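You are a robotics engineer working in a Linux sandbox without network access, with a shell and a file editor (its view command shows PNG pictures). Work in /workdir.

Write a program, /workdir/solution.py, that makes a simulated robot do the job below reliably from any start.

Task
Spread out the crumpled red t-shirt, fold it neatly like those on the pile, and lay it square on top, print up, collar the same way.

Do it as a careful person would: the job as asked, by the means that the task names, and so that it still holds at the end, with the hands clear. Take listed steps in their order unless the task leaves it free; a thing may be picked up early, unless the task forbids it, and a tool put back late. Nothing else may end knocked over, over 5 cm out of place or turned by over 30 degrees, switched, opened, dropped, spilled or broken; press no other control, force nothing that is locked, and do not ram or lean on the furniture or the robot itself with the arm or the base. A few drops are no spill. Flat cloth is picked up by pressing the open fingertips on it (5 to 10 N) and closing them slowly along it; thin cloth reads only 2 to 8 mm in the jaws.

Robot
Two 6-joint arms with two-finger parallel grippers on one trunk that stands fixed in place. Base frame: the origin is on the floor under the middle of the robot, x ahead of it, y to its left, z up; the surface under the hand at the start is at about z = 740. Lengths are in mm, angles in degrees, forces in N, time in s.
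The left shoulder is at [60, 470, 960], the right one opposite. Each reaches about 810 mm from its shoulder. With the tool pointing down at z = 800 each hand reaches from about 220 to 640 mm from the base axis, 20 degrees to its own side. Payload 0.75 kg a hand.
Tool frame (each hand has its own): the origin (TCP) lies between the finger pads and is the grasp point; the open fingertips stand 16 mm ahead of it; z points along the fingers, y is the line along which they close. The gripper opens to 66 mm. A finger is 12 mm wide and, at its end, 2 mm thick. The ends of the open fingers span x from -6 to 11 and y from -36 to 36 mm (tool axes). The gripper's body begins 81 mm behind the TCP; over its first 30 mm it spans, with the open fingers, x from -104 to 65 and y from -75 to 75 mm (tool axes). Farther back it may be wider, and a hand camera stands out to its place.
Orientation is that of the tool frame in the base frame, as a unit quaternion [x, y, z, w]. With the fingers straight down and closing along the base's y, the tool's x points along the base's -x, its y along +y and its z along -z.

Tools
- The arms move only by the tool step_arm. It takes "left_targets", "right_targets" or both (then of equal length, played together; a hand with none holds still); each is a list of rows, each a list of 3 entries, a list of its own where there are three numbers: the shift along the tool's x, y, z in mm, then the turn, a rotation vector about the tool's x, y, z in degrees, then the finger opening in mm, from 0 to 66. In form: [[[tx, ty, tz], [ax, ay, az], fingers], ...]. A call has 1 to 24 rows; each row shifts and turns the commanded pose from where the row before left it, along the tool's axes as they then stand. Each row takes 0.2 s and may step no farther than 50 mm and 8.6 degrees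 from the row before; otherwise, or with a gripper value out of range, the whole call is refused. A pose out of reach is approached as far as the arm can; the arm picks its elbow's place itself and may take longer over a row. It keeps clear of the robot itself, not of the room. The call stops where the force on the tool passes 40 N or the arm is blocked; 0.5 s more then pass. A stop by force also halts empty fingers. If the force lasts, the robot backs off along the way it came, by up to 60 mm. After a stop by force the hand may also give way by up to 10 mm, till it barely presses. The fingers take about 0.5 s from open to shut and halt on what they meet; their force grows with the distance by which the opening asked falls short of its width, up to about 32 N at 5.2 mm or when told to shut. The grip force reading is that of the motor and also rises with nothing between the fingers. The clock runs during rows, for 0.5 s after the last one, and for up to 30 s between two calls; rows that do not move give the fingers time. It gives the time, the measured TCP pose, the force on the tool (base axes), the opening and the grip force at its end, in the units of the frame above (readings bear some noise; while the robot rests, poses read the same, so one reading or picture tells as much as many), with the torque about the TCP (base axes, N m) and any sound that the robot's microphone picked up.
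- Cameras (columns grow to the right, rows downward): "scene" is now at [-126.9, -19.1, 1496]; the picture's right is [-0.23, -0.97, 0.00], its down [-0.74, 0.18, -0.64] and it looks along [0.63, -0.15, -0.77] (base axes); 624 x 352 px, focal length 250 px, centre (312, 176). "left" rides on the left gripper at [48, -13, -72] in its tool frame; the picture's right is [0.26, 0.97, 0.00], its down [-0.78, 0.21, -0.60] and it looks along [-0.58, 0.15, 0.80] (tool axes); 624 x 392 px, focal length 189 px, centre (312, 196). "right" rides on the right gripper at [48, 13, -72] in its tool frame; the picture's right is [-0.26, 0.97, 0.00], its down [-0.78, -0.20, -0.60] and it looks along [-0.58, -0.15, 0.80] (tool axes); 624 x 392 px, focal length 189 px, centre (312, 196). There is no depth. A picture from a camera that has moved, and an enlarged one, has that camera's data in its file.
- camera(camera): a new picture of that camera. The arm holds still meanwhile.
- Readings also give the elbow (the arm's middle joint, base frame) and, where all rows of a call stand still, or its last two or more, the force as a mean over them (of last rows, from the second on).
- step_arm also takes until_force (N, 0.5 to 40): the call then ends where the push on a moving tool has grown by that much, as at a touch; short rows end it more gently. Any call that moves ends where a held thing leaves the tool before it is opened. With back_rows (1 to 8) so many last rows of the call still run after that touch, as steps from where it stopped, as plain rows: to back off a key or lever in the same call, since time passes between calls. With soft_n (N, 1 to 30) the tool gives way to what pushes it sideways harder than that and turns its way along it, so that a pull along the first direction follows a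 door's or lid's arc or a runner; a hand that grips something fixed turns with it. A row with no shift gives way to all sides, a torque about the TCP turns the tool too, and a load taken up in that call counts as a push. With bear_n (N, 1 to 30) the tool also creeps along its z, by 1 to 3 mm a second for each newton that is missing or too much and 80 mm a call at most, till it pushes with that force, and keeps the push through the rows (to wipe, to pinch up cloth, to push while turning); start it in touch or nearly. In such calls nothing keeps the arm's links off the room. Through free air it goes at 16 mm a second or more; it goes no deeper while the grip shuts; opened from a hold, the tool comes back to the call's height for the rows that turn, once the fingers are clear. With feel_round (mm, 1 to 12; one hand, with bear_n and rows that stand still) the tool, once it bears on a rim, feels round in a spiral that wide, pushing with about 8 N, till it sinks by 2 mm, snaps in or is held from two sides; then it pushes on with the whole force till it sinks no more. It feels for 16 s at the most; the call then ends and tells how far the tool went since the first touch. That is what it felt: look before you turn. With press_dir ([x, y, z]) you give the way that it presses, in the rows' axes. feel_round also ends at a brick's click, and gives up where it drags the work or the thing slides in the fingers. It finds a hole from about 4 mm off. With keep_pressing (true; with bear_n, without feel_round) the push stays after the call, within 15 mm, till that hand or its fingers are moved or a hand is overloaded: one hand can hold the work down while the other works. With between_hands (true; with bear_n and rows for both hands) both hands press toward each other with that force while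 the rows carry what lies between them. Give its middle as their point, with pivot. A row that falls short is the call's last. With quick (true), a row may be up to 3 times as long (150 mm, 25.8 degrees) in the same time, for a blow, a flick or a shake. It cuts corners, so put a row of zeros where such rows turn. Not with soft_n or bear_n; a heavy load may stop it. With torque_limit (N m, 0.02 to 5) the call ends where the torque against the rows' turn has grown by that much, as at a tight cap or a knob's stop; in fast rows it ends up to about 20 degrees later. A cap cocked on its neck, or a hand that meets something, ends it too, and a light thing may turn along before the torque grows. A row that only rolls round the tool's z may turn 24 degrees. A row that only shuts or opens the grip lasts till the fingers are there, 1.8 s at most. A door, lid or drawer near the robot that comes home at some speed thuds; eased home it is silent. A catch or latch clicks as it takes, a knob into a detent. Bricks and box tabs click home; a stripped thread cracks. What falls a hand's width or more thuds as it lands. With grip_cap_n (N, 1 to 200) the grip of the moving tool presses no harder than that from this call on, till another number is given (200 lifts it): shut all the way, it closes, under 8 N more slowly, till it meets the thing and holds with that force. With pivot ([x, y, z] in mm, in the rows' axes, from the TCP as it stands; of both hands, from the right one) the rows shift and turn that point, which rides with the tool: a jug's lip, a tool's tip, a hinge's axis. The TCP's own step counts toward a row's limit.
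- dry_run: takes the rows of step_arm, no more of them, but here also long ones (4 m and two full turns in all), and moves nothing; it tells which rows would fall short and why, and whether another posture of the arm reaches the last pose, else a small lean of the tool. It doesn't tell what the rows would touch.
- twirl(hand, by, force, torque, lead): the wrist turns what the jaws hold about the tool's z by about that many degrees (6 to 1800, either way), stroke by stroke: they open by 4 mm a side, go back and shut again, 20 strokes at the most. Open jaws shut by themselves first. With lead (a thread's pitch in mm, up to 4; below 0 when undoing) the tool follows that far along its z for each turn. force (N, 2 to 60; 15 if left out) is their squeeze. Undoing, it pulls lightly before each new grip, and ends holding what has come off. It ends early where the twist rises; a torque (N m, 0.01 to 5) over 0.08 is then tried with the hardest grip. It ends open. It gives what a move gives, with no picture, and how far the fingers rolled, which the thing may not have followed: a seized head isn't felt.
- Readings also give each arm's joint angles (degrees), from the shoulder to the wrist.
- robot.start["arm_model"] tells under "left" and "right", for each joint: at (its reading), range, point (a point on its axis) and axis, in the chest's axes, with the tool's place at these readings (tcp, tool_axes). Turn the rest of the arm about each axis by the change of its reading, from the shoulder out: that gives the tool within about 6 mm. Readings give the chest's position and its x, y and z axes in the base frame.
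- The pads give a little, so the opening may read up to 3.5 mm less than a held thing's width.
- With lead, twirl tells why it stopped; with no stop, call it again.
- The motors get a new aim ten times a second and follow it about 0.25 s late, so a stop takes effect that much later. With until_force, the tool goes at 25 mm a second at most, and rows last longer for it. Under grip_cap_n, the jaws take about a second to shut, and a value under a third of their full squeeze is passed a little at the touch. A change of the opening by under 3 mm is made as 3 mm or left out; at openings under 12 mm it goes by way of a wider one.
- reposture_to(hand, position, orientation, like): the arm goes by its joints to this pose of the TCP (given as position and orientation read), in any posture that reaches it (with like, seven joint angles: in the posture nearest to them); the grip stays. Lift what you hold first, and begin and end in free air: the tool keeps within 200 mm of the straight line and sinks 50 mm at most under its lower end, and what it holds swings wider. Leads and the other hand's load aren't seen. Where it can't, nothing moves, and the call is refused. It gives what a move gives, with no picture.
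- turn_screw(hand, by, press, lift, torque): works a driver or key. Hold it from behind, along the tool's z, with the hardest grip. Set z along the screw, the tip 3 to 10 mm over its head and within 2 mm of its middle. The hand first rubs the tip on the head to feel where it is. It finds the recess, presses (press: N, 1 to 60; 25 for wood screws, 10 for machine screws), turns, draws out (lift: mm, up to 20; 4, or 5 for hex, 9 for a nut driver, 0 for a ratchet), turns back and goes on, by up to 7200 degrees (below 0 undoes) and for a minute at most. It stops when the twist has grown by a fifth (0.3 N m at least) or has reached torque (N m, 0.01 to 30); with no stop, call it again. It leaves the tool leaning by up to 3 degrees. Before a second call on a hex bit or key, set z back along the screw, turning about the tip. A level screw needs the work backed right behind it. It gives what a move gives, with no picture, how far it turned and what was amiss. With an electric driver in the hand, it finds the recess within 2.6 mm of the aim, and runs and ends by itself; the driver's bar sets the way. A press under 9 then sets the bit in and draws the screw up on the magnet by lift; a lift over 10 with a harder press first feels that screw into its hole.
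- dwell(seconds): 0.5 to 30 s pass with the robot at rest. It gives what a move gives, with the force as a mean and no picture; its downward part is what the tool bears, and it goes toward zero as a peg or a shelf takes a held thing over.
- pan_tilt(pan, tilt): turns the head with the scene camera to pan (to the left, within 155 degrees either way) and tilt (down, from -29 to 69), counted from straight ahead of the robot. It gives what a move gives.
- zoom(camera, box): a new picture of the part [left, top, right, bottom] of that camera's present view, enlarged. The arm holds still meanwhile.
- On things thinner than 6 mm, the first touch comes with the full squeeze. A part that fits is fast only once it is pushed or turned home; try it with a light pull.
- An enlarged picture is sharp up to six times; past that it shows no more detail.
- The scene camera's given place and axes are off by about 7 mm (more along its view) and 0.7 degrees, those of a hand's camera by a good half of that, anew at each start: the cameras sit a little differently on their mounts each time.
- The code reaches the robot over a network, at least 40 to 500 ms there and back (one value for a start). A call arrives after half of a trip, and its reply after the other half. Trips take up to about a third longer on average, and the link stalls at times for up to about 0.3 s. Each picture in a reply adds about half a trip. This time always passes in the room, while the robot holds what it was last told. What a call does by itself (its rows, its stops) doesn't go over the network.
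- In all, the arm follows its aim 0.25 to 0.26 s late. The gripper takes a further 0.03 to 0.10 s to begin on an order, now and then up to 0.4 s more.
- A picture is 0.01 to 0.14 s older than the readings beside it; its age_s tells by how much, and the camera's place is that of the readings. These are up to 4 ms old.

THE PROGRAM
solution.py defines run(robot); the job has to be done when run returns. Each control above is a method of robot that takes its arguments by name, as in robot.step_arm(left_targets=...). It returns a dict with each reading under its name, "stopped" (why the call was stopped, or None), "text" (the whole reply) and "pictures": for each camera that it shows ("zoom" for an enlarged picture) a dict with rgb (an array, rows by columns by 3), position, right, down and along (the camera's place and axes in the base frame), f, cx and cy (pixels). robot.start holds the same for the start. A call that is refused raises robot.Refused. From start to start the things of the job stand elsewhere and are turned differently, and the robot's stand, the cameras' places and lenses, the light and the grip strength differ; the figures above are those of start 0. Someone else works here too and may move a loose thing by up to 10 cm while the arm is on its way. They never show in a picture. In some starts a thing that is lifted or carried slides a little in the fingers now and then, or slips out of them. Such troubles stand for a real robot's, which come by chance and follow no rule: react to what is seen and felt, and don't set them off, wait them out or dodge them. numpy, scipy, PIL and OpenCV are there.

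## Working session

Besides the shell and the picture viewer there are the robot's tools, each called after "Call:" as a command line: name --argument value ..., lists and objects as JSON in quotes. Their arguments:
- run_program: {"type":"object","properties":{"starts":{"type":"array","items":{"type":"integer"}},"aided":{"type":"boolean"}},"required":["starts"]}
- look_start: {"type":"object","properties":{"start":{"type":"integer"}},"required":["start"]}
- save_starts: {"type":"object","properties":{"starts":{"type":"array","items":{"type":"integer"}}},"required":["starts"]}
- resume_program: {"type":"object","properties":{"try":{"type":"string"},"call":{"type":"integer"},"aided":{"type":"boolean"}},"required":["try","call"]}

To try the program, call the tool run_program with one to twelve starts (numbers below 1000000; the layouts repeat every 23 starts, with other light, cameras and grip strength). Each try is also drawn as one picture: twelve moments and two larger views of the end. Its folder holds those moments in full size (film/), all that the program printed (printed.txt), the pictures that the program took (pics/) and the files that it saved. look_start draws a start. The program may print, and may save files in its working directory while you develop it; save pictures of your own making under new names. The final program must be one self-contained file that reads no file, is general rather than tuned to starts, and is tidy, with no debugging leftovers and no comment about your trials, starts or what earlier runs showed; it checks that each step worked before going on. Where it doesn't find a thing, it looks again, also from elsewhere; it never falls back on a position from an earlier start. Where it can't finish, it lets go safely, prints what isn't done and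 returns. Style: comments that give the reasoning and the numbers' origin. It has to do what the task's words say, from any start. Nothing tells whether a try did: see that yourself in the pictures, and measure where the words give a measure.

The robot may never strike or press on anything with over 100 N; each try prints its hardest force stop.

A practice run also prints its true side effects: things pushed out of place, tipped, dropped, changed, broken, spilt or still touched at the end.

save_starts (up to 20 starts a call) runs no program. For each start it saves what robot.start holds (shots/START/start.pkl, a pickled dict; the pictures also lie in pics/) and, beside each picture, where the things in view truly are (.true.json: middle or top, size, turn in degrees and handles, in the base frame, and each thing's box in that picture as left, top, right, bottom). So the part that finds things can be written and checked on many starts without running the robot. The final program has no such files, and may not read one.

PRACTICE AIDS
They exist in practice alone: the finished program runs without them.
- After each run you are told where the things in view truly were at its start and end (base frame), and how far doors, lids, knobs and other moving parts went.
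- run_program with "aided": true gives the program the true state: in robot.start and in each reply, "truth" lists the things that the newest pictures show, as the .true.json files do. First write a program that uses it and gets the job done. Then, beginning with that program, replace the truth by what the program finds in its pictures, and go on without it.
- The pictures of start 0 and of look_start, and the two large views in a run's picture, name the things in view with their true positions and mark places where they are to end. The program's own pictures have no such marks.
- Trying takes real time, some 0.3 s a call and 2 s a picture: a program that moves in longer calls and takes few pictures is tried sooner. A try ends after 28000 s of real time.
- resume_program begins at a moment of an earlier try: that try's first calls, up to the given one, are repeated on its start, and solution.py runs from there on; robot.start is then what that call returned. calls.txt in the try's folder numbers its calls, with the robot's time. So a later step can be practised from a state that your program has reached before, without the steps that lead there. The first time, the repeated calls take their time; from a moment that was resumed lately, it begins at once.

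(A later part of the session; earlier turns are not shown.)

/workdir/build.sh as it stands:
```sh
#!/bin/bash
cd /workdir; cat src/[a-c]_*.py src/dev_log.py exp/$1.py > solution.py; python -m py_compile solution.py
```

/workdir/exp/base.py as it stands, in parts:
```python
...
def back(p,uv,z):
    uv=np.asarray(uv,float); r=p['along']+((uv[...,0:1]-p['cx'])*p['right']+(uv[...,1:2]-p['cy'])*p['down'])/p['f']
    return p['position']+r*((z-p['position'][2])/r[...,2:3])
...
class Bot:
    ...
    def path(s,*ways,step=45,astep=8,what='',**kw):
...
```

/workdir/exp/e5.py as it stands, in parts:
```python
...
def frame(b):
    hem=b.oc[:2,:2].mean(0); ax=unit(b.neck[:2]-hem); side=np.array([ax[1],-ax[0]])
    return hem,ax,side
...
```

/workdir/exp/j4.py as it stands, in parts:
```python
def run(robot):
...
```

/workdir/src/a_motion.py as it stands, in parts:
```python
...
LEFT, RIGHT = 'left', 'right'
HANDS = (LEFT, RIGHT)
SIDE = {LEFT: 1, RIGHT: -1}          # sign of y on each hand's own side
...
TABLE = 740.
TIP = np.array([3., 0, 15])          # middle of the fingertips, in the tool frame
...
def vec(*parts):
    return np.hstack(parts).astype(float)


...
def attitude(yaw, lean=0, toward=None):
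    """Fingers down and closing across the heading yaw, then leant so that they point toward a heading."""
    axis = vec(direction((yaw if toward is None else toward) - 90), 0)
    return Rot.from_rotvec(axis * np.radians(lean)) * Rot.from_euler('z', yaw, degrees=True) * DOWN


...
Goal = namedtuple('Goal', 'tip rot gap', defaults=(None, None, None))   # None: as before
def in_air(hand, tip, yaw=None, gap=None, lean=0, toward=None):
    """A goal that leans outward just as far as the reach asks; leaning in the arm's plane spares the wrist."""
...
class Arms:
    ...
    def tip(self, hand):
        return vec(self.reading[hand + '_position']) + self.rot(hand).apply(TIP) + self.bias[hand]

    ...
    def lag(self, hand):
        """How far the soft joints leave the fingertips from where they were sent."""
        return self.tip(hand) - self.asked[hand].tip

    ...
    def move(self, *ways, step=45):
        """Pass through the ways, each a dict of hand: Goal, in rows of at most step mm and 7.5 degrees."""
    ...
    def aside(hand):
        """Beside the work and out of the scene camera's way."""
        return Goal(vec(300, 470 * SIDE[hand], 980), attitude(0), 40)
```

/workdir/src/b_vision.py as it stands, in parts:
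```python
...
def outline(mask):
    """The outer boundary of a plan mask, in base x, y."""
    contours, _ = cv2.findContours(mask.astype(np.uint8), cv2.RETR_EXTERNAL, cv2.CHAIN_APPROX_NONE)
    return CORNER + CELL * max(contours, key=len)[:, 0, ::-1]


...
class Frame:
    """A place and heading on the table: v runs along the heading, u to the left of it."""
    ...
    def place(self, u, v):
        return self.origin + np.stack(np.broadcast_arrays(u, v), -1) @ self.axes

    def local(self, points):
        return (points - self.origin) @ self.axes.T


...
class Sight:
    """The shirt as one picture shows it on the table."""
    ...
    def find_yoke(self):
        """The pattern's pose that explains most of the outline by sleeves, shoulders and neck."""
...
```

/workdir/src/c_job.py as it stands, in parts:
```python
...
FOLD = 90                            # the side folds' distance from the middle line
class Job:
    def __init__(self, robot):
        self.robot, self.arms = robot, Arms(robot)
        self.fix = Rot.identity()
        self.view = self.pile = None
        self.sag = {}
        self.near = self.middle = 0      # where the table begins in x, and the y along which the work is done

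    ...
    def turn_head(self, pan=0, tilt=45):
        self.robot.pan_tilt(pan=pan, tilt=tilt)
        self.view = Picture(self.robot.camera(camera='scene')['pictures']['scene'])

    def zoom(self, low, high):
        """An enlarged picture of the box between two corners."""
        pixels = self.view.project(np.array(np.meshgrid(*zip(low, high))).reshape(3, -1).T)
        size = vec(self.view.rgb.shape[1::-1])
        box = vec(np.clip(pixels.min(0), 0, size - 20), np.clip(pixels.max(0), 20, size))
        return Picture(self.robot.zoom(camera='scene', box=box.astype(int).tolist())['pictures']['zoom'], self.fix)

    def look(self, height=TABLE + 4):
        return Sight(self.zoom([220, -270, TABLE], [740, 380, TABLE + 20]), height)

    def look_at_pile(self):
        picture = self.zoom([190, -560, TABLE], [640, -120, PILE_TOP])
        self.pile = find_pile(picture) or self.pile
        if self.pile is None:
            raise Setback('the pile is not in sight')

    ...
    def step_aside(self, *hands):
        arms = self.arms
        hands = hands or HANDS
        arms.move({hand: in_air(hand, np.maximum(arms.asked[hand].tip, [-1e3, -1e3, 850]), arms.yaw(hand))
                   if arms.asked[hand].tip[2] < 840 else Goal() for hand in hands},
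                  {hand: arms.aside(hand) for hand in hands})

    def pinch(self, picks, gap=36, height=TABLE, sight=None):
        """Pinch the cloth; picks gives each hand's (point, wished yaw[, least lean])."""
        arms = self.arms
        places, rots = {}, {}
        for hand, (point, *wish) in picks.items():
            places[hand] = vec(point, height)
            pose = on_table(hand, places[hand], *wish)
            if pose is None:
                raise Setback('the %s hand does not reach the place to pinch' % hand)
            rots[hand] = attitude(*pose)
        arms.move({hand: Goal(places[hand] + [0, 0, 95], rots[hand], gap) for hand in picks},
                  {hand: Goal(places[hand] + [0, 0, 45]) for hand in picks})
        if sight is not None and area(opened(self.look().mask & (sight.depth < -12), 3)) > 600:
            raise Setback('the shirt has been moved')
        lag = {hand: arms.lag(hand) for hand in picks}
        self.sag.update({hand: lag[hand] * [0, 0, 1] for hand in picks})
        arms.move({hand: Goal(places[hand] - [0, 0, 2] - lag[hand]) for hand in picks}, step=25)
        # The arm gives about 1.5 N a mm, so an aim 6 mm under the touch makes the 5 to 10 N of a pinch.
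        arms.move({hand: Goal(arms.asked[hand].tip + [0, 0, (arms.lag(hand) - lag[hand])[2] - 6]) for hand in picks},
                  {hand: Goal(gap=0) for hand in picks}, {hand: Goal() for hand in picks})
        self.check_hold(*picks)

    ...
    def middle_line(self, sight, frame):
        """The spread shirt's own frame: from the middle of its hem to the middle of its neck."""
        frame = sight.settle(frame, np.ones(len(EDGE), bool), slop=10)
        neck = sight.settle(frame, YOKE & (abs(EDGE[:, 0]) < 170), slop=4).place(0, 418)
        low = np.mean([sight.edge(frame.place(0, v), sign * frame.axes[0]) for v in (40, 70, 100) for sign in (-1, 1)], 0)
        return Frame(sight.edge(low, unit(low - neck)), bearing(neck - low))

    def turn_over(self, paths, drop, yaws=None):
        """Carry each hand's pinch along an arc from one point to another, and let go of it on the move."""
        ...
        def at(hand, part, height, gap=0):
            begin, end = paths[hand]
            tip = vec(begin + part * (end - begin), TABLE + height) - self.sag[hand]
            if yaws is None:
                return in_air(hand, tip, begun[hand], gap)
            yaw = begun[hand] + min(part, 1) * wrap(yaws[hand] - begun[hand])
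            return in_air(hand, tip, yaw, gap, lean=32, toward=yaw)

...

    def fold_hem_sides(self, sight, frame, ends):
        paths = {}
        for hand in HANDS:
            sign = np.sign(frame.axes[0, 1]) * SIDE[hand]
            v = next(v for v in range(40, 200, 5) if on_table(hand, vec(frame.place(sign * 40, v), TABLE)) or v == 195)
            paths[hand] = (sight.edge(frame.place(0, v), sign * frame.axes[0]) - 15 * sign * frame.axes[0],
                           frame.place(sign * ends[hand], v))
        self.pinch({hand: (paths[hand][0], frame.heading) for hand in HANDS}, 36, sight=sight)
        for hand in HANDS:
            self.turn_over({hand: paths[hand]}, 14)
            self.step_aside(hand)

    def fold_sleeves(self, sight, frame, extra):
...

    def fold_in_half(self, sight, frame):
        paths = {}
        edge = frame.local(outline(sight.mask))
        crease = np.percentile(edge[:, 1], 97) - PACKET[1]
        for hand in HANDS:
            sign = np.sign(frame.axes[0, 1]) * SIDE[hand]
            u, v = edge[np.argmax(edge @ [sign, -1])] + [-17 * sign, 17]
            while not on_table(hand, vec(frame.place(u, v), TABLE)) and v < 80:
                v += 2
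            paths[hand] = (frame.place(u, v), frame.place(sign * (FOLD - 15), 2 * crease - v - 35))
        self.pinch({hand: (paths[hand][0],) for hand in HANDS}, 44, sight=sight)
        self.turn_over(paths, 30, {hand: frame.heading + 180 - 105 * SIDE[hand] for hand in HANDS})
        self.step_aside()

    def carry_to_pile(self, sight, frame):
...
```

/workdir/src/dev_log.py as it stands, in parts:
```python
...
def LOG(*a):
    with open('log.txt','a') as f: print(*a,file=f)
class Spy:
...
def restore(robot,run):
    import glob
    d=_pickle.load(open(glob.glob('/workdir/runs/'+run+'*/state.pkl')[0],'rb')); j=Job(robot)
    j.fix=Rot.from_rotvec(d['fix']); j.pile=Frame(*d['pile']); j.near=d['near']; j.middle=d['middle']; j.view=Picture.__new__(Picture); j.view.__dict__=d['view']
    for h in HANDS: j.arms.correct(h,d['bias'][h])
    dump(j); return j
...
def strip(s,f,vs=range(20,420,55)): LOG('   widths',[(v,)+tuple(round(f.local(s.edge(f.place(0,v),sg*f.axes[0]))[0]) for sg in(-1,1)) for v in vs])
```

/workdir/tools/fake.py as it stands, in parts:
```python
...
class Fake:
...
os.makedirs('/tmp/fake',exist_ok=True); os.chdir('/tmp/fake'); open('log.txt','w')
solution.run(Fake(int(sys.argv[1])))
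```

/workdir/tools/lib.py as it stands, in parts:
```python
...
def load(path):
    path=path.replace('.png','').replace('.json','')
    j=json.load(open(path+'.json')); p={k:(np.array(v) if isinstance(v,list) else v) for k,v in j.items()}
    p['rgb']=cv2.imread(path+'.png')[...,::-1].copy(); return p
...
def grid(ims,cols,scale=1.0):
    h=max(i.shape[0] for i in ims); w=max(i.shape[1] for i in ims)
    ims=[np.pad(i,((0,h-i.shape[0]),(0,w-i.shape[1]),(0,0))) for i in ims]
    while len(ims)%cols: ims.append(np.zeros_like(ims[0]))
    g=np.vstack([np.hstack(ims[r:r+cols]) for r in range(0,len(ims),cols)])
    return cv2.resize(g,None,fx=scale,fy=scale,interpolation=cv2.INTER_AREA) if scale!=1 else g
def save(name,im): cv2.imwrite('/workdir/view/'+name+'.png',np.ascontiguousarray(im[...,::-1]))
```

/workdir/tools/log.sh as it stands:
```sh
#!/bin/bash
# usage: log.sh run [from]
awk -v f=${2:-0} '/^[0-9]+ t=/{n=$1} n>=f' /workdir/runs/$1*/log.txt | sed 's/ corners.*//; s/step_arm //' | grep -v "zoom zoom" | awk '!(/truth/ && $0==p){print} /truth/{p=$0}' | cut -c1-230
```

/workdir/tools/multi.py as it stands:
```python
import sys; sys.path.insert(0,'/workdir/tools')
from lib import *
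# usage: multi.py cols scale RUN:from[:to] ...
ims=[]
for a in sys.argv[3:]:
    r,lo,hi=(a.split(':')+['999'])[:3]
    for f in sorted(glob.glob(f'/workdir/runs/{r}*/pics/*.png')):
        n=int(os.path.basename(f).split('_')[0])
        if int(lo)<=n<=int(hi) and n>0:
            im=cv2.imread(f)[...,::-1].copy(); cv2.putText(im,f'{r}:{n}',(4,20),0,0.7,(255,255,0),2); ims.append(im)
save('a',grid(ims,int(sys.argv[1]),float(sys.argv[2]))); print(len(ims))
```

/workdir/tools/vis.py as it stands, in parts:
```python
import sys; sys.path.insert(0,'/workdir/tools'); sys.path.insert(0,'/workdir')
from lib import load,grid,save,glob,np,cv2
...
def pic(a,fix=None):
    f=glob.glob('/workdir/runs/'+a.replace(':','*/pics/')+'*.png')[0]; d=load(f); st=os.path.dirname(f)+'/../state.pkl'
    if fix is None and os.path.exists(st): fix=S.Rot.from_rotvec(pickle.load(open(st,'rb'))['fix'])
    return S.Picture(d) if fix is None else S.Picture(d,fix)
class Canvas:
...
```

```bash
cd /workdir; cat > tools/dry.py <<'E'
import sys; sys.argv=['x','0']; sys.path.insert(0,'/workdir/tools')
exec(open('/workdir/tools/fake.py').read().replace("solution.run(Fake(int(sys.argv[1])))",""))
S=solution; import cv2
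class Pic:
    """a synthetic plan view of a red polygon"""
    def __init__(s,poly): s.poly=poly
    def plan(s,h):
        im=np.zeros((300,540,3),np.uint8)+np.uint8([140,100,60]); cv2.fillPoly(im,[np.round((s.poly-S.CORNER)/2)[:,::-1].astype(np.int32)],(180,60,55)); return im
def sight(f,P): return S.Sight(Pic(f.place(*np.array(P,float).T)))
def rect(w,a,b): return [(-w,a),(w,a),(w,b),(-w,b)]
def show(n=3000): print(open('log.txt').read()[-n:]); open('log.txt','w')
E
cat > /tmp/f.py <<'E'
exec(open('/workdir/tools/dry.py').read())
j=S.restore(S.Spy(Fake(0)),'014_start0'); j.step_aside(); f=S.Frame([645,36],-176.6)
s=sight(f,S.PATTERN); j.look=lambda *a:s
j.fold_hem_sides(s,f,{'left':50,'right':65}); j.fold_sleeves(s,f,{'left':35,'right':25})
s=sight(f,rect(91,0,410)); j.fold_in_half(s,f)
s=sight(f,rect(91,190,410)); j.carry_to_pile(s,f); show(5000)
E
python /tmp/f.py | grep -v zoom
```

```text
1 t=2.5 real=0 step_arm step_aside | l [300, 470, 980] F[0, 0, 0] gap 40.0/0 | r [301, -470, 980] F[0, 1, 0] gap 40.0/0
2 t=6.0 real=0 step_arm pinch<fold_hem_sides | l [597, 171, 785] F[0, 0, 0] gap 36.0/0 | r [614, -103, 785] F[0, 1, 0] gap 36.0/0
3 t=7.1 real=0 step_arm pinch<fold_hem_sides | l [597, 171, 738] F[0, 0, 0] gap 36.0/0 | r [614, -103, 738] F[0, 1, 0] gap 36.0/0
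4 t=8.4 real=0 step_arm pinch<fold_hem_sides | l [597, 171, 732] F[0, 0, 0] gap 2.3/0 | r [614, -103, 732] F[0, 1, 0] gap 2.3/0
5 t=10.3 real=0 step_arm carry<turn_over | l [602, 83, 754] F[0, 0, 0] gap 2.3/0
6 t=11.8 real=0 step_arm turn_over<fold_hem_sides | l [605, 28, 799] F[0, 0, 0] gap 24.0/0
7 t=15.5 real=0 step_arm step_aside<fold_hem_sides | l [300, 470, 980] F[0, 0, 0] gap 40.0/0
8 t=17.6 real=0 step_arm carry<turn_over | r [610, -31, 754] F[0, 1, 0] gap 2.3/0
9 t=19.1 real=0 step_arm turn_over<fold_hem_sides | r [606, 24, 799] F[0, 1, 0] gap 24.0/0
10 t=23.0 real=0 step_arm step_aside<fold_hem_sides | r [301, -470, 980] F[0, 1, 0] gap 40.0/0
11 t=25.5 real=0 step_arm pinch<fold_sleeves | l [314, 252, 785] F[0, 0, 0] gap 40.0/0 | r [342, -218, 785] F[0, 1, 0] gap 40.0/0
12 t=26.6 real=0 step_arm pinch<fold_sleeves | l [314, 252, 738] F[0, 0, 0] gap 40.0/0 | r [342, -218, 738] F[0, 1, 0] gap 40.0/0
13 t=27.9 real=0 step_arm pinch<fold_sleeves | l [314, 252, 732] F[0, 0, 0] gap 2.3/0 | r [342, -218, 732] F[0, 1, 0] gap 2.3/0
14 t=31.0 real=0 step_arm carry<turn_over | l [329, -3, 756] F[0, 0, 0] gap 2.3/0
15 t=32.5 real=0 step_arm turn_over<fold_sleeves | l [332, -58, 801] F[0, 0, 0] gap 24.0/0
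16 t=36.2 real=0 step_arm step_aside<fold_sleeves | l [300, 470, 980] F[0, 0, 0] gap 40.0/0
17 t=39.3 real=0 step_arm carry<turn_over | r [327, 48, 762] F[0, 1, 0] gap 2.3/0
18 t=40.8 real=0 step_arm turn_over<fold_sleeves | r [323, 103, 807] F[0, 1, 0] gap 24.0/0
19 t=44.5 real=0 step_arm step_aside<fold_sleeves | r [301, -470, 980] F[0, 1, 0] gap 40.0/0
20 t=48.2 real=0 step_arm pinch<fold_in_half | l [622, 108, 785] F[0, 0, 0] gap 44.0/0 | r [631, -36, 785] F[0, 1, 0] gap 44.0/0
21 t=49.3 real=0 step_arm pinch<fold_in_half | l [622, 108, 738] F[0, 0, 0] gap 44.0/0 | r [631, -36, 738] F[0, 1, 0] gap 44.0/0
22 t=50.6 real=0 step_arm pinch<fold_in_half | l [622, 108, 732] F[0, 0, 0] gap 2.3/0 | r [631, -36, 732] F[0, 1, 0] gap 2.3/0
23 t=54.1 real=0 step_arm carry<turn_over | l [316, 91, 770] F[0, 0, 0] gap 2.3/0 | r [326, -58, 770] F[0, 1, 0] gap 2.3/0
24 t=55.6 real=0 step_arm turn_over<fold_in_half | l [261, 88, 815] F[0, 0, 0] gap 24.0/0 | r [271, -62, 815] F[0, 1, 0] gap 24.0/0
25 t=60.3 real=0 step_arm step_aside<fold_in_half | l [300, 470, 980] F[0, 0, 0] gap 40.0/0 | r [301, -470, 980] F[0, 1, 0] gap 40.0/0
26 t=64.0 real=0 step_arm pinch<carry_to_pile | r [439, 24, 785] F[0, 1, 0] gap 48.0/0
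27 t=65.1 real=0 step_arm pinch<carry_to_pile | r [439, 24, 738] F[0, 1, 0] gap 48.0/0
28 t=66.4 real=0 step_arm pinch<carry_to_pile | r [439, 24, 732] F[0, 1, 0] gap 2.3/0
29 t=68.7 real=0 step_arm carry<carry_to_pile | r [307, 16, 990] F[0, 1, 0] gap 2.3/0
31 t=72.0 real=0 step_arm carry<carry_to_pile | r [527, -380, 977] F[0, 1, 0] gap 2.3/0
33 t=74.9 real=0 step_arm carry<carry_to_pile | r [293, -394, 820] F[0, 1, 0] gap 2.3/0
35 t=76.2 real=0 step_arm carry_to_pile | r [283, -395, 892] F[0, 1, 0] gap 36.0/0
36 t=79.7 real=0 step_arm step_aside<carry_to_pile | r [301, -470, 980] F[0, 1, 0] gap 40.0/0
```

Call:
resume_program --try "017_start0" --call 44 --aided true

```text
start 0: the program ran to its end; ended at 142 s after 30 calls; force stops 1, the hardest at 45 N; side effects: none; picture: runs/019_start0/film.png
truly, at the start (base frame, mm): small red t-shirt middle [394.0, 42.0, 753.0], its own corners (two of the hem, then the upper outer ends) [[438.0, 176.0, 757.0], [318.0, 35.0, 741.0], [571.0, 74.0, 744.0], [424.0, 3.0, 756.0]], the middle of its top edge [422.0, 15.0, 750.0], 35% lying open; folded green t-shirt middle [370.0, -381.0, 792.0], turned -90.0 degrees; folded cream t-shirt middle [378.0, -375.0, 771.0], turned -89.0 degrees; folded green t-shirt middle [370.0, -383.0, 750.0], turned -91.0 degrees
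truly, at the end (base frame, mm): small red t-shirt middle [371.0, 7.0, 753.0], its own corners (two of the hem, then the upper outer ends) [[313.0, 99.0, 759.0], [341.0, -53.0, 765.0], [345.0, 13.0, 767.0], [380.0, -1.0, 753.0]], the middle of its top edge [240.0, 12.0, 742.0], 38% lying open; folded cream t-shirt middle [378.0, -375.0, 771.0], turned -89.0 degrees; folded green t-shirt middle [370.0, -381.0, 792.0], turned -90.0 degrees; folded green t-shirt middle [370.0, -383.0, 750.0], turned -91.0 degrees
a move ended early: stopped in row 6 (right hand): the force on the tool passed its limit at 45 N (the readings are from after the stop) (hand on the other arm); the commanded pose is now the measured one
```

```bash
cd /workdir; tools/log.sh 019 | cut -c1-200 | grep -v "^ *truth" | tail -42; ls runs/019_start0/pics | grep png | tr '\n' ' '
cat > tools/plan.py <<'E'
import sys; sys.path.insert(0,'/workdir/tools')
from vis import *
# usage: plan.py cols x0,x1,y0,y1,k,z RUN:PIC ...
x0,x1,y0,y1,k,z=eval(sys.argv[2])
save('a',grid([Canvas(pic(a),z=z,x0=x0,x1=x1,y0=y0,y1=y1,k=k,label=a).im for a in sys.argv[3:]],int(sys.argv[1])))
E
```

```text
frame [644.80585573  35.60206685] -176.62517432368182
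2 t=76.8 real=7 pinch<fold_hem_sides | l [608, 181, 801] F[2, -2, 3] gap 36.0/0 | r [623, -114, 801] F[3, 2, 3] gap 36.2/0
4 t=78.6 real=9 pinch<fold_hem_sides | l [603, 174, 744] F[4, -1, 10] gap 35.8/0 | r [620, -106, 746] F[1, 1, 9] gap 35.9/0
5 t=80.1 real=25 pinch<fold_hem_sides | l [603, 168, 745] F[14, -10, 11] gap 2.3/32 | r [618, -104, 746] F[2, 1, 7] gap 2.2/32
6 t=82.0 real=38 carry<turn_over | l [617, 95, 747] F[10, -4, 4] gap 2.2/32
7 t=83.6 real=32 turn_over<fold_hem_sides | l [616, 39, 781] F[-10, 8, 0] gap 24.2/0
8 t=87.3 real=67 step_aside<fold_hem_sides | l [305, 470, 984] F[7, 0, 2] gap 40.2/0
9 t=89.4 real=38 carry<turn_over | r [623, -40, 751] F[6, 3, 4] gap 2.2/32
10 t=90.9 real=25 turn_over<fold_hem_sides | r [612, 10, 762] F[14, 12, -6] gap 24.2/0
11 t=95.0 real=29 step_aside<fold_hem_sides | r [304, -470, 986] F[5, 0, 0] gap 40.2/0
   widths [(20, -68, 70), (75, -91, 94), (130, -111, 119), (185, -128, 133), (240, -215, 194), (295, -207, 239), (350, -142, 180), (405, 0, 63)]
13 t=97.8 real=5 pinch<fold_sleeves | l [384, 236, 798] F[0, 0, 3] gap 40.2/0 | r [383, -204, 798] F[1, 1, 2] gap 40.2/0
15 t=99.6 real=8 pinch<fold_sleeves | l [376, 231, 743] F[0, 1, 18] gap 40.4/1 | r [377, -200, 743] F[1, -2, 13] gap 39.8/0
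16 t=105.7 real=68 pinch<fold_sleeves | l [376, 230, 743] F[-3, 2, 17] gap 5.0/4 | r [376, -198, 742] F[-4, -3, 14] gap 1.4/32
17 t=108.9 real=31 carry<turn_over | l [398, 31, 751] F[-8, 12, 4] gap 2.9/32
18 t=110.4 real=13 turn_over<fold_sleeves | l [399, -19, 769] F[-2, 3, -3] gap 23.9/0
19 t=113.9 real=25 step_aside<fold_sleeves | l [304, 468, 984] F[8, -1, 1] gap 39.8/0
20 t=117.0 real=25 carry<turn_over | r [372, 31, 760] F[2, 2, 3] gap 1.4/32
21 t=118.6 real=9 turn_over<fold_sleeves | r [364, 79, 782] F[-3, -7, -2] gap 24.5/0
22 t=122.3 real=5 step_aside<fold_sleeves | r [302, -468, 984] F[4, -1, -1] gap 39.5/0
   widths [(20, -74, 83), (75, -97, 104), (130, -100, 123), (185, -91, 119), (240, -75, 120), (295, -78, 121), (350, -76, 118), (405, 0, 0)]
24 t=126.5 real=6 pinch<fold_in_half | l [644, 92, 800] F[3, -1, 3] gap 43.9/0 | r [629, -32, 795] F[-12, -10, 3] gap 44.5/0
26 t=128.4 real=14 pinch<fold_in_half | l [638, 83, 749] F[-5, 5, 10] gap 43.8/0 | r [628, -20, 753] F[-3, -4, 7] gap 44.4/0
27 t=134.5 real=91 pinch<fold_in_half | l [634, 78, 749] F[-2, 0, 7] gap 3.8/8 | r [626, -20, 751] F[6, 5, 3] gap 3.4/32
28 t=138.0 real=65 carry<turn_over | l [347, 95, 766] F[2, 0, 4] gap 3.5/7 | r [373, -60, 773] F[2, 2, 3] gap 3.2/32
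29 t=139.7 real=31 turn_over<fold_in_half | l [288, 99, 793] F[5, -6, -6] gap 24.5/0 | r [314, -69, 800] F[5, 5, -5] gap 24.2/0
30 t=141.5 real=9 step_aside<fold_in_half | l [299, 119, 835] F[4, -3, 0] gap 40.6/0 | r [332, -93, 839] F[4, 3, -1] gap 40.2/0
    !! stopped in row 6 (right hand): the force on the tool passed its limit at 45 N (the readings are from after the stop) (hand on the other arm); the commanded pose is now the measured one ['stops 
059_zoom.png 062_zoom.png 074_zoom.png 076_zoom.png 088_zoom.png 090_zoom.png 
```

View /workdir/runs/019_start0/film.png

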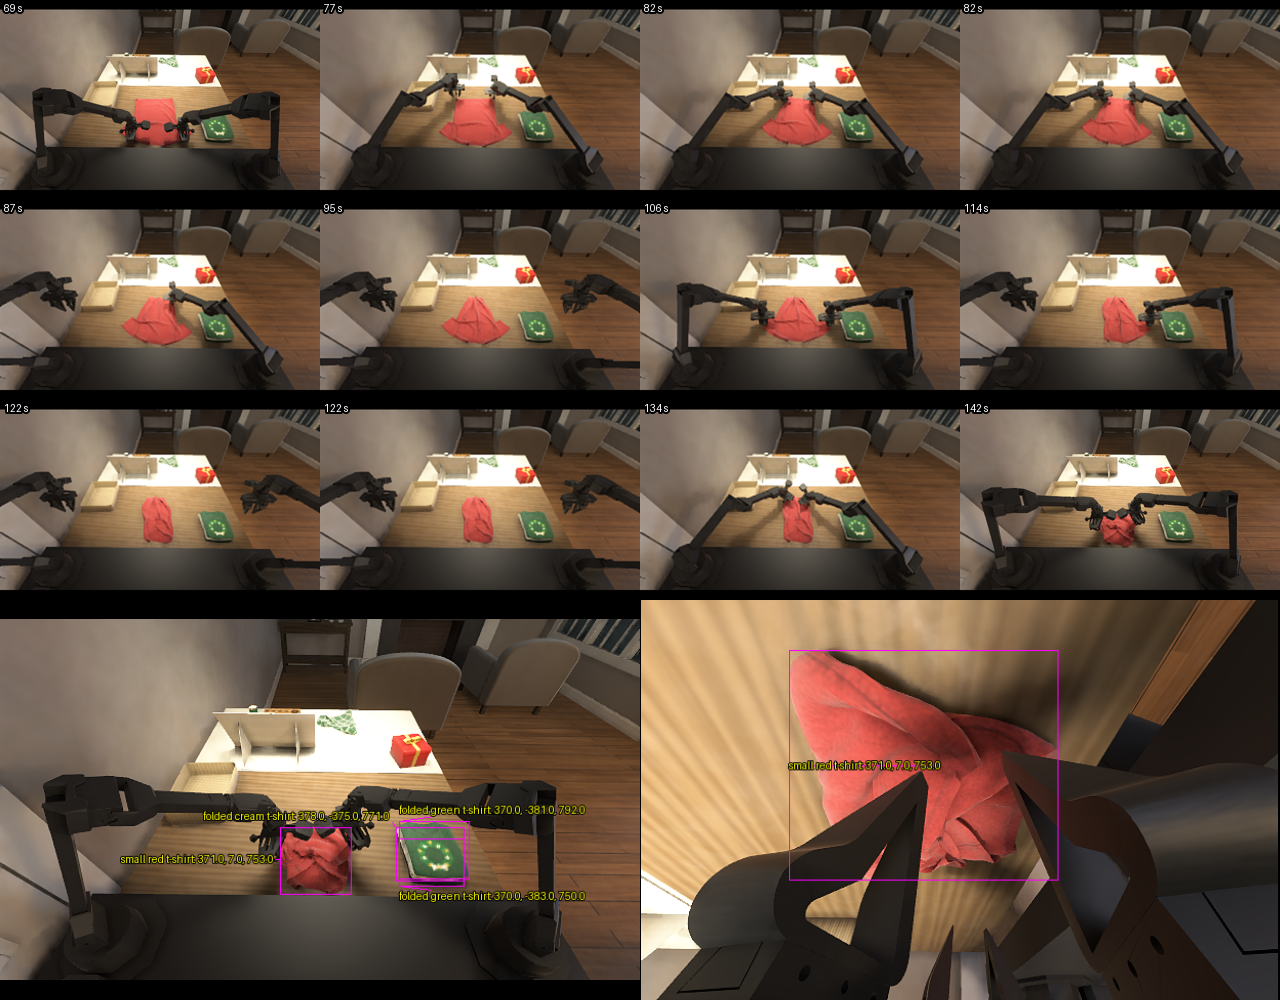

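```bash
cd /workdir; python tools/plan.py 3 200,700,-250,300,1.05,746 019:059 019:074 019:088; tools/log.sh 019 | cut -c1-200 | head -22
```

```text
     truth [[630, 196, 751], [641, -112, 742], [314, -218, 748], [323, 254, 755]] neck [236, 23, 742] open 0.94 top 770.0
frame [644.80585573  35.60206685] -176.62517432368182
2 t=76.8 real=7 pinch<fold_hem_sides | l [608, 181, 801] F[2, -2, 3] gap 36.0/0 | r [623, -114, 801] F[3, 2, 3] gap 36.2/0
4 t=78.6 real=9 pinch<fold_hem_sides | l [603, 174, 744] F[4, -1, 10] gap 35.8/0 | r [620, -106, 746] F[1, 1, 9] gap 35.9/0
     truth [[631, 194, 751], [642, -110, 742], [314, -218, 748], [323, 254, 755]] neck [236, 23, 742] open 0.95 top 771.0
5 t=80.1 real=25 pinch<fold_hem_sides | l [603, 168, 745] F[14, -10, 11] gap 2.3/32 | r [618, -104, 746] F[2, 1, 7] gap 2.2/32
     truth [[625, 190, 756], [641, -118, 742], [316, -217, 749], [324, 254, 755]] neck [236, 23, 742] open 0.94 top 771.0
6 t=82.0 real=38 carry<turn_over | l [617, 95, 747] F[10, -4, 4] gap 2.2/32
     truth [[644, 115, 755], [641, -119, 743], [315, -218, 749], [357, 253, 753]] neck [242, 29, 742] open 0.87 top 770.0
7 t=83.6 real=32 turn_over<fold_hem_sides | l [616, 39, 781] F[-10, 8, 0] gap 24.2/0
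     truth [[638, 48, 784], [641, -119, 743], [314, -218, 749], [371, 250, 753]] neck [245, 30, 742] open 0.83 top 792.0
8 t=87.3 real=67 step_aside<fold_hem_sides | l [305, 470, 984] F[7, 0, 2] gap 40.2/0
     truth [[654, 90, 752], [641, -119, 742], [314, -218, 749], [371, 251, 753]] neck [245, 30, 742] open 0.85 top 770.0
9 t=89.4 real=38 carry<turn_over | r [623, -40, 751] F[6, 3, 4] gap 2.2/32
     truth [[654, 92, 753], [639, -50, 741], [333, -216, 749], [370, 251, 753]] neck [248, 26, 742] open 0.78 top 769.0
10 t=90.9 real=25 turn_over<fold_hem_sides | r [612, 10, 762] F[14, 12, -6] gap 24.2/0
     truth [[653, 100, 753], [631, -10, 753], [348, -211, 749], [370, 251, 752]] neck [249, 25, 743] open 0.73 top 784.0
11 t=95.0 real=29 step_aside<fold_hem_sides | r [304, -470, 986] F[5, 0, 0] gap 40.2/0
     truth [[653, 98, 753], [642, -22, 742], [348, -212, 749], [370, 251, 752]] neck [249, 25, 743] open 0.76 top 781.0
   widths [(20, -68, 70), (75, -91, 94), (130, -111, 119), (185, -128, 133), (240, -215, 194), (295, -207, 239), (350, -142, 180), (405, 0, 63)]
13 t=97.8 real=5 pinch<fold_sleeves | l [384, 236, 798] F[0, 0, 3] gap 40.2/0 | r [383, -204, 798] F[1, 1, 2] gap 40.2/0
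15 t=99.6 real=8 pinch<fold_sleeves | l [376, 231, 743] F[0, 1, 18] gap 40.4/1 | r [377, -200, 743] F[1, -2, 13] gap 39.8/0
```

View /workdir/view/a.png

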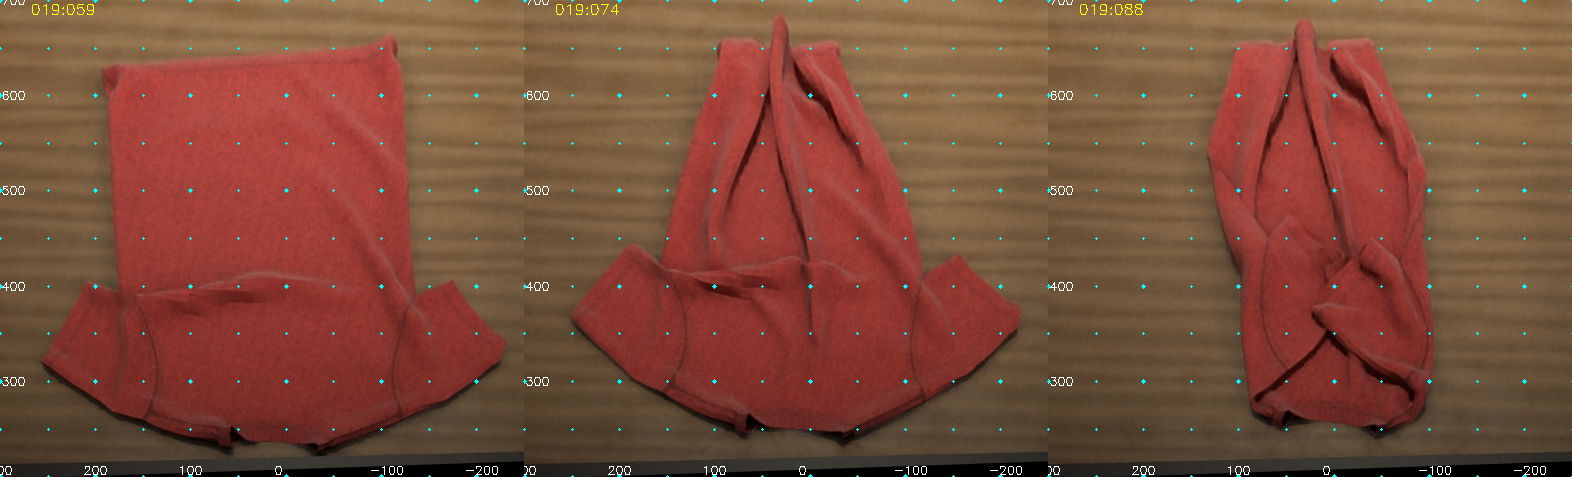

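```bash
cd /workdir
python - <<'E'
s=open('/workdir/src/c_job.py').read()
s=s.replace("        self.sag.update({hand: lag[hand] * [0, 0, 1] for hand in picks})\n","").replace("        self.sag = {}\n","").replace(" - self.sag[hand]","")
a=s.index("        arms.move({hand: in_air(hand, np.maximum(arms.asked"); b=s.index("    def pinch(")
s=s[:a]+'''        # Up and apart first: hands that lean toward each other would meet if they were set upright there.
        arms.move({hand: Goal(arms.asked[hand].tip + [0, 0, np.clip(830 - arms.asked[hand].tip[2], 0, 90)]) for hand in hands},
                  {hand: Goal(np.maximum(arms.asked[hand].tip + [0, 60 * SIDE[hand], 0], [-1e3, -1e3, 870])) for hand in hands},
                  {hand: arms.aside(hand) for hand in hands})

'''+s[b:]
a=s.index("    def fold_hem_sides("); b=s.index("    def fold_in_half(")
s=s[:a]+'''    def fold_sleeves(self, sight, frame, extra, tilt):
        paths = {}
        edge = frame.local(outline(sight.mask))
        for hand in HANDS:
            sign = np.sign(frame.axes[0, 1]) * SIDE[hand]
            u, v = edge[np.argmax(edge @ [sign, 0.15])] - [20 * sign, 3]
            paths[hand] = (frame.place(u, v), frame.place(sign * (2 * FOLD + extra[hand]) - u, v + tilt[hand]))
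        self.pinch({hand: (paths[hand][0], frame.heading) for hand in HANDS}, 40, sight=sight)
        for hand, drop in zip(HANDS, (10, 16)):
            self.turn_over({hand: paths[hand]}, drop)
            self.step_aside(hand)
            strip(self.look(TABLE + 10), frame)

'''+s[b:]
s=s.replace("self.turn_over(paths, 30,","self.turn_over(paths, 24,")
open('/workdir/src/c_job.py','w').write(s)
E
cat > exp/j4.py <<'E'
def run(robot):
    robot=Spy(robot); j=restore(robot,'014_start0'); a=j.arms
    try:
        s=j.look(); f=j.middle_line(s,s.find_yoke()); LOG('frame',f.origin,f.heading)
        j.fold_sleeves(s,f,{LEFT:35,RIGHT:20},{LEFT:30,RIGHT:50})
        s=j.look(TABLE+10)
        j.fold_in_half(s,f)
        s=j.look(TABLE+15); strip(s,f,range(200,420,35))
        j.carry_to_pile(s,f)
        j.look_at_pile()
    except Setback as e: print(e)
E
./build.sh j4; sed -i "s/^j.fold_hem_sides.*/j.fold_sleeves(s,f,{'left':35,'right':25},{'left':35,'right':25})/" /tmp/f.py; python /tmp/f.py | grep -v zoom | grep -c .; python /tmp/f.py | grep reach
```

```text
26
```

Call:
resume_program --try "017_start0" --call 44 --aided true

```text
start 0: the program ran to its end; ended at 145 s after 35 calls; force stops 0; side effects: none; picture: runs/020_start0/film.png
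truly, at the start (base frame, mm): small red t-shirt middle [394.0, 42.0, 753.0], its own corners (two of the hem, then the upper outer ends) [[438.0, 176.0, 757.0], [318.0, 35.0, 741.0], [571.0, 74.0, 744.0], [424.0, 3.0, 756.0]], the middle of its top edge [422.0, 15.0, 750.0], 35% lying open; folded green t-shirt middle [370.0, -381.0, 792.0], turned -90.0 degrees; folded cream t-shirt middle [378.0, -375.0, 771.0], turned -89.0 degrees; folded green t-shirt middle [370.0, -383.0, 750.0], turned -91.0 degrees
truly, at the end (base frame, mm): small red t-shirt middle [424.0, -395.0, 817.0], its own corners (two of the hem, then the upper outer ends) [[483.0, -359.0, 808.0], [427.0, -458.0, 804.0], [469.0, -384.0, 804.0], [552.0, -387.0, 776.0]], the middle of its top edge [451.0, -384.0, 804.0], 28% lying open; folded green t-shirt middle [370.0, -381.0, 792.0], turned -90.0 degrees; folded cream t-shirt middle [378.0, -375.0, 771.0], turned -89.0 degrees; folded green t-shirt middle [370.0, -383.0, 750.0], turned -91.0 degrees; low laundry basket middle [640.0, 470.0, 777.0], turned -87.0 degrees
```

```bash
cd /workdir; tools/log.sh 020 | cut -c1-200 | grep -v "^ *truth" | tail -42; ls runs/020_start0/pics | grep png | tr '\n' ' '; python tools/multi.py 3 0.85 020:1
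```

```text
frame [644.80585573  35.60206685] -176.62517432368182
2 t=75.8 real=5 pinch<fold_sleeves | l [338, 241, 797] F[1, -2, 3] gap 40.0/0 | r [346, -212, 798] F[2, 1, 4] gap 40.2/0
4 t=77.5 real=3 pinch<fold_sleeves | l [331, 237, 743] F[-1, 3, 21] gap 40.3/1 | r [342, -208, 743] F[-1, -2, 16] gap 39.7/0
5 t=83.6 real=54 pinch<fold_sleeves | l [332, 235, 743] F[-4, 5, 24] gap 4.4/6 | r [342, -204, 742] F[0, 0, 18] gap 1.7/32
6 t=86.7 real=27 carry<turn_over | l [325, 17, 755] F[-4, 10, 2] gap 3.6/3
7 t=88.2 real=12 turn_over<fold_sleeves | l [322, -40, 795] F[-7, 14, 1] gap 23.6/0
8 t=91.8 real=28 step_aside<fold_sleeves | l [302, 470, 980] F[2, 0, -5] gap 39.6/0
   widths [(20, -104, 151), (75, -108, 156), (130, -103, 157), (185, -100, 159), (240, -97, 163), (295, -96, 223), (350, -100, 233), (405, -88, 103)]
10 t=95.4 real=29 carry<turn_over | r [283, 34, 761] F[-5, -12, 3] gap 1.7/32
11 t=96.9 real=11 turn_over<fold_sleeves | r [268, 81, 778] F[0, 0, -5] gap 23.8/0
12 t=100.6 real=8 step_aside<fold_sleeves | r [300, -469, 982] F[1, 0, -5] gap 39.7/0
   widths [(20, -98, 23), (75, -105, 128), (130, -102, 115), (185, -98, 101), (240, -95, 98), (295, -94, 106), (350, -98, 116), (405, -86, 105)]
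15 t=104.9 real=6 pinch<fold_in_half | l [630, 115, 800] F[1, 0, 3] gap 43.6/0 | r [619, -78, 796] F[-12, -9, 1] gap 43.7/0
17 t=106.6 real=8 pinch<fold_in_half | l [624, 107, 748] F[-1, 2, 9] gap 43.4/0 | r [615, -69, 749] F[-9, -7, 8] gap 43.4/0
18 t=112.7 real=83 pinch<fold_in_half | l [620, 100, 748] F[8, -8, 8] gap 6.2/6 | r [613, -64, 748] F[8, 7, 5] gap 3.0/32
19 t=116.3 real=53 carry<turn_over | l [329, 93, 775] F[1, -2, 4] gap 3.4/32 | r [353, -60, 776] F[1, 0, 3] gap 3.0/31
20 t=117.9 real=24 turn_over<fold_in_half | l [270, 93, 802] F[5, -6, -5] gap 24.4/0 | r [295, -59, 803] F[6, 5, -5] gap 24.0/0
21 t=122.2 real=10 step_aside<fold_in_half | l [299, 468, 986] F[-5, -1, -4] gap 40.4/0 | r [298, -469, 985] F[-4, 0, -4] gap 40.0/0
   widths [(200, -99, 126), (235, -103, 135), (270, -105, 138), (305, -101, 130), (340, -99, 114), (375, -97, 116), (410, -57, 98)]
23 t=126.4 real=8 pinch<carry_to_pile | r [471, 3, 797] F[2, 1, 3] gap 48.0/0
25 t=128.1 real=8 pinch<carry_to_pile | r [467, 10, 748] F[8, 6, 14] gap 48.2/0
26 t=129.6 real=26 pinch<carry_to_pile | r [464, 13, 748] F[4, 4, 8] gap 4.2/32
27 t=131.9 real=46 carry<carry_to_pile | r [337, 0, 974] F[6, 10, -1] gap 4.2/32
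29 t=135.4 real=59 carry<carry_to_pile | r [528, -383, 991] F[3, 1, 3] gap 4.1/32
31 t=138.7 real=58 carry<carry_to_pile | r [297, -395, 826] F[8, 1, -2] gap 4.2/32
33 t=140.5 real=32 carry_to_pile<_run_code | r [282, -398, 893] F[0, -1, -5] gap 36.2/0
34 t=144.4 real=11 step_aside<carry_to_pile | r [298, -471, 983] F[0, 0, -5] gap 40.2/0
059_zoom.png 062_zoom.png 070_zoom.png 075_zoom.png 076_zoom.png 079_zoom.png 087_zoom.png 089_zoom.png 094_zoom.png 096_zoom.png 099_zoom.png 102_zoom.png 12
```

View /workdir/view/a.png

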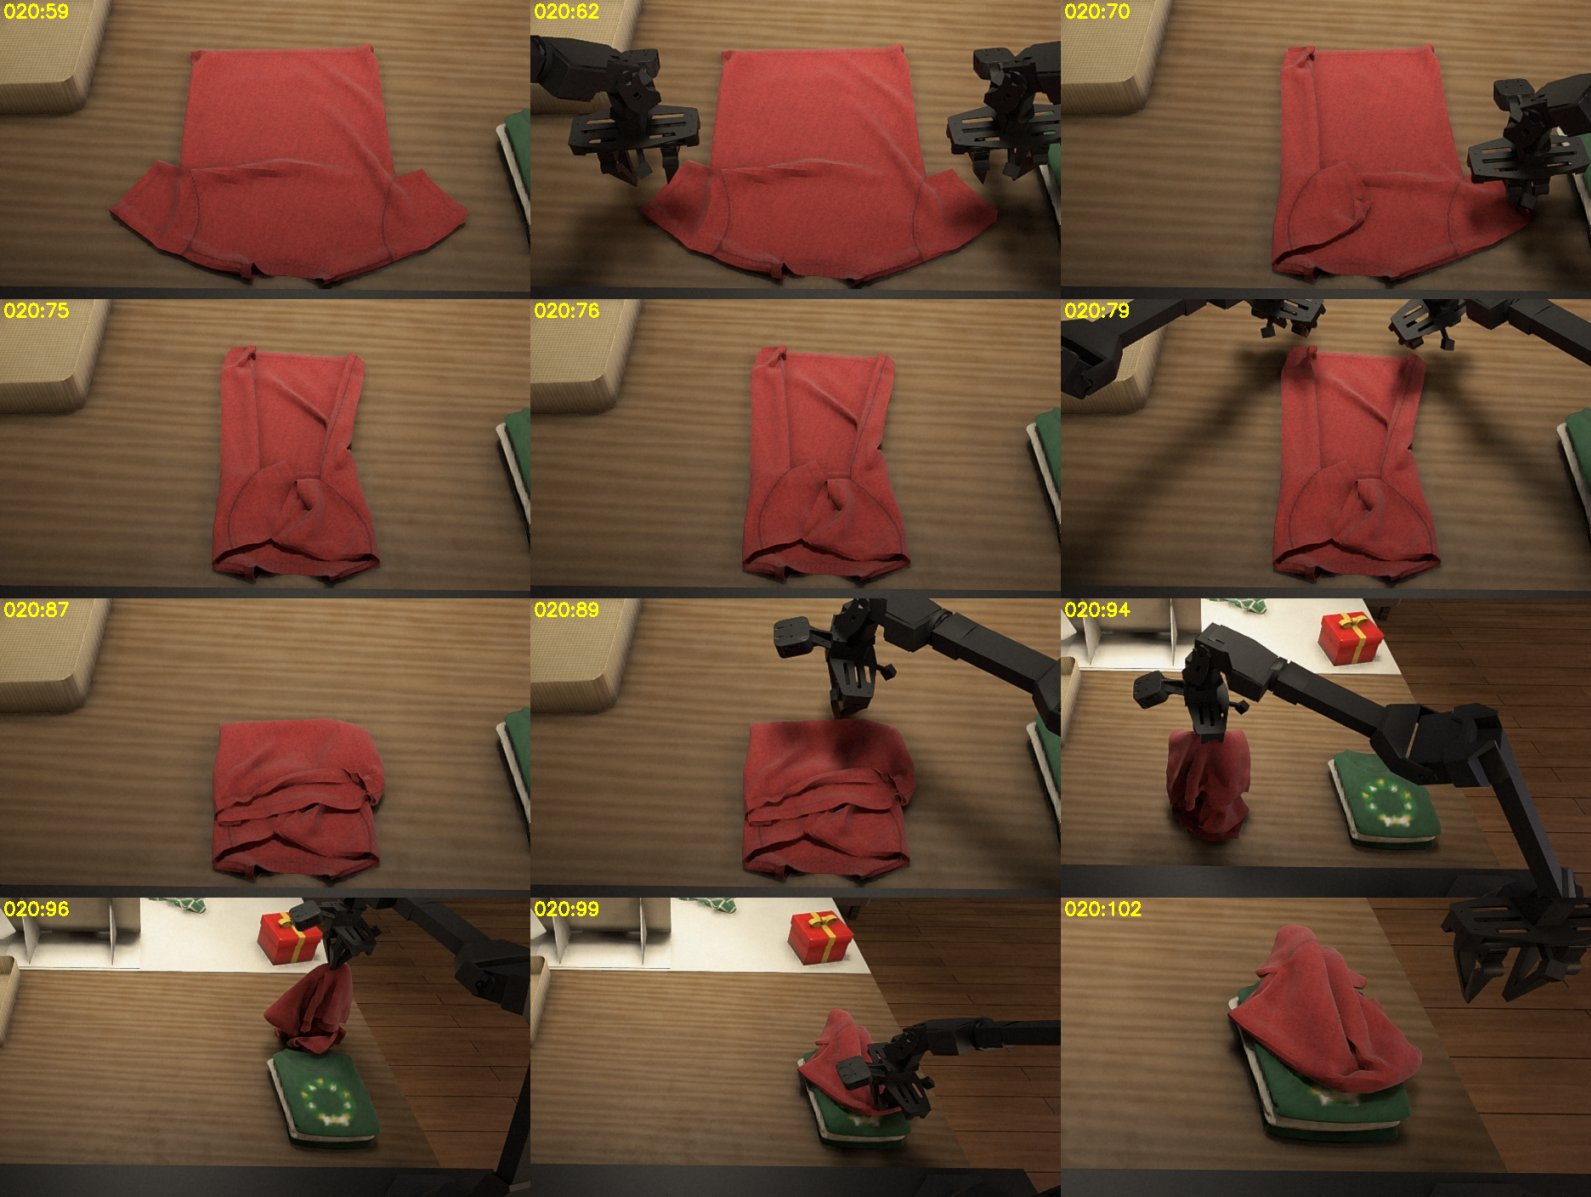

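```bash
cd /workdir
python - <<'E'
import json,glob,collections,numpy as np
C=collections.defaultdict(list)
for i in range(23):
    for f in glob.glob(f'/workdir/shots/{i}/pics/*scene*.true.json'):
        T=json.load(open(f)); T=T if isinstance(T,list) else T.get('things',T)
        t=[t for t in T if t['name']=='folded green t-shirt']
        t=max(t,key=lambda t:t['centre'][2]); C[tuple(int(round(c)) for c in t['centre'][:2])].append(i)
for k,v in sorted(C.items()): print(k,v,round(np.hypot(k[0]-95-60,k[1]+75-470)),round(np.hypot(k[0]+110-60,k[1]+75-470)))
print(t)
E
cat > exp/p1.py <<'E'
def run(robot):
    robot=Spy(robot); j=Job(robot); a=j.arms
    def show():
        r=robot.r.zoom(camera='scene',box=[250,100,500,260])
        print([(np.round(t['centre']).astype(int).tolist(),t.get('yaw_deg',t.get('yaw'))) for t in r['truth'] if 'folded' in t['name']])
    try:
        j.turn_head(); j.step_aside(); j.look_at_pile(); p=j.pile; show()
        def push(sign,start,by,lean):
            rot=attitude(p.heading+90*sign,lean); way=sign*p.axes[0]
            at=lambda d,z:vec(start+d*way,z)
            a.move({RIGHT:Goal(at(-125,900),rot,66)},{RIGHT:Goal(at(-125,770))})
            lag=a.lag(RIGHT)
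            a.move({RIGHT:Goal(at(-125,750)-lag)},step=20); show()
            a.move({RIGHT:Goal(at(-95,750)-lag*[0,0,.5])},{RIGHT:Goal(at(-95,750)+vec(by,0)-lag*[0,0,.5])},step=12); show()
            a.move({RIGHT:Goal(a.asked[RIGHT].tip-vec(40*way,-10))},{RIGHT:Goal(a.asked[RIGHT].tip-vec(40*way,-150))}); j.step_aside(RIGHT); show()
        home=p.origin.copy()
        push(1,p.origin,np.array([-20,110.]),35)
        j.look_at_pile(); p=j.pile; print(home,p.origin,p.heading)
        push(-1,p.origin,home-p.origin,35)
        j.look_at_pile(); p=j.pile; print(home,p.origin,p.heading)
    except Setback as e: print(e)
E
./build.sh p1
```

```text
(320, -331) [16] 745 815
(370, -381) [0, 6, 10, 19, 21] 805 882
(370, -331) [3, 13, 15] 757 839
(420, -381) [1, 11, 18] 820 907
(420, -331) [8, 9, 17] 773 865
(420, -281) [2, 4, 5, 12] 726 823
(470, -331) [7, 14, 22] 791 893
(470, -281) [20] 746 853
{'name': 'folded green t-shirt', 'centre': [470.0, -331.0, 792.0], 'size': [189.0, 229.0, 21.0], 'yaw': -90.0, 'tilt': 0, 'foot_top_z': [782.0, 802.0], 'box': [474, 213, 541, 289]}
```

Call:
run_program --starts '[0]' --aided true

```text
start 0: the program ran to its end; ended at 36 s after 23 calls; force stops 0; side effects: none; picture: runs/021_start0/film.png
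truly, at the start (base frame, mm): small red t-shirt middle [394.0, 42.0, 753.0], its own corners (two of the hem, then the upper outer ends) [[438.0, 176.0, 757.0], [318.0, 35.0, 741.0], [571.0, 74.0, 744.0], [424.0, 3.0, 756.0]], the middle of its top edge [422.0, 15.0, 750.0], 35% lying open; folded green t-shirt middle [370.0, -381.0, 792.0], turned -90.0 degrees; folded cream t-shirt middle [378.0, -375.0, 771.0], turned -89.0 degrees; folded green t-shirt middle [370.0, -383.0, 750.0], turned -91.0 degrees
truly, at the end (base frame, mm): small red t-shirt middle [394.0, 42.0, 753.0], its own corners (two of the hem, then the upper outer ends) [[438.0, 176.0, 757.0], [318.0, 35.0, 741.0], [571.0, 74.0, 743.0], [424.0, 3.0, 755.0]], the middle of its top edge [422.0, 15.0, 750.0], 35% lying open; folded green t-shirt middle [385.0, -371.0, 792.0], turned -79.0 degrees; folded cream t-shirt middle [391.0, -360.0, 771.0], turned -79.0 degrees; folded green t-shirt middle [388.0, -365.0, 750.0], turned -81.0 degrees; low laundry basket middle [640.0, 470.0, 777.0], turned -87.0 degrees
[([370, -381, 792], -90.0), ([378, -375, 771], -89.0), ([370, -383, 750], -91.0)]
[([370, -383, 750], -91.0), ([370, -381, 792], -90.0), ([378, -375, 771], -89.0)]
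[([363, -243, 750], -83.0), ([360, -250, 792], -82.0), ([367, -239, 771], -81.0)]
[([360, -250, 792], -82.0), ([367, -239, 771], -81.0), ([363, -243, 750], -83.0)]
[ 363.68137133 -370.03206202] [ 355.73517463 -242.20882003] 9.472625732421875
[([367, -239, 771], -81.0), ([363, -243, 750], -83.0), ([360, -250, 792], -82.0)]
[([391, -360, 771], -79.0), ([388, -365, 750], -81.0), ([385, -371, 792], -79.0)]
[([385, -371, 792], -79.0), ([391, -360, 771], -79.0), ([388, -365, 750], -81.0)]
[ 363.68137133 -370.03206202] [ 379.50966819 -362.05389022] 12.309932708740234
```

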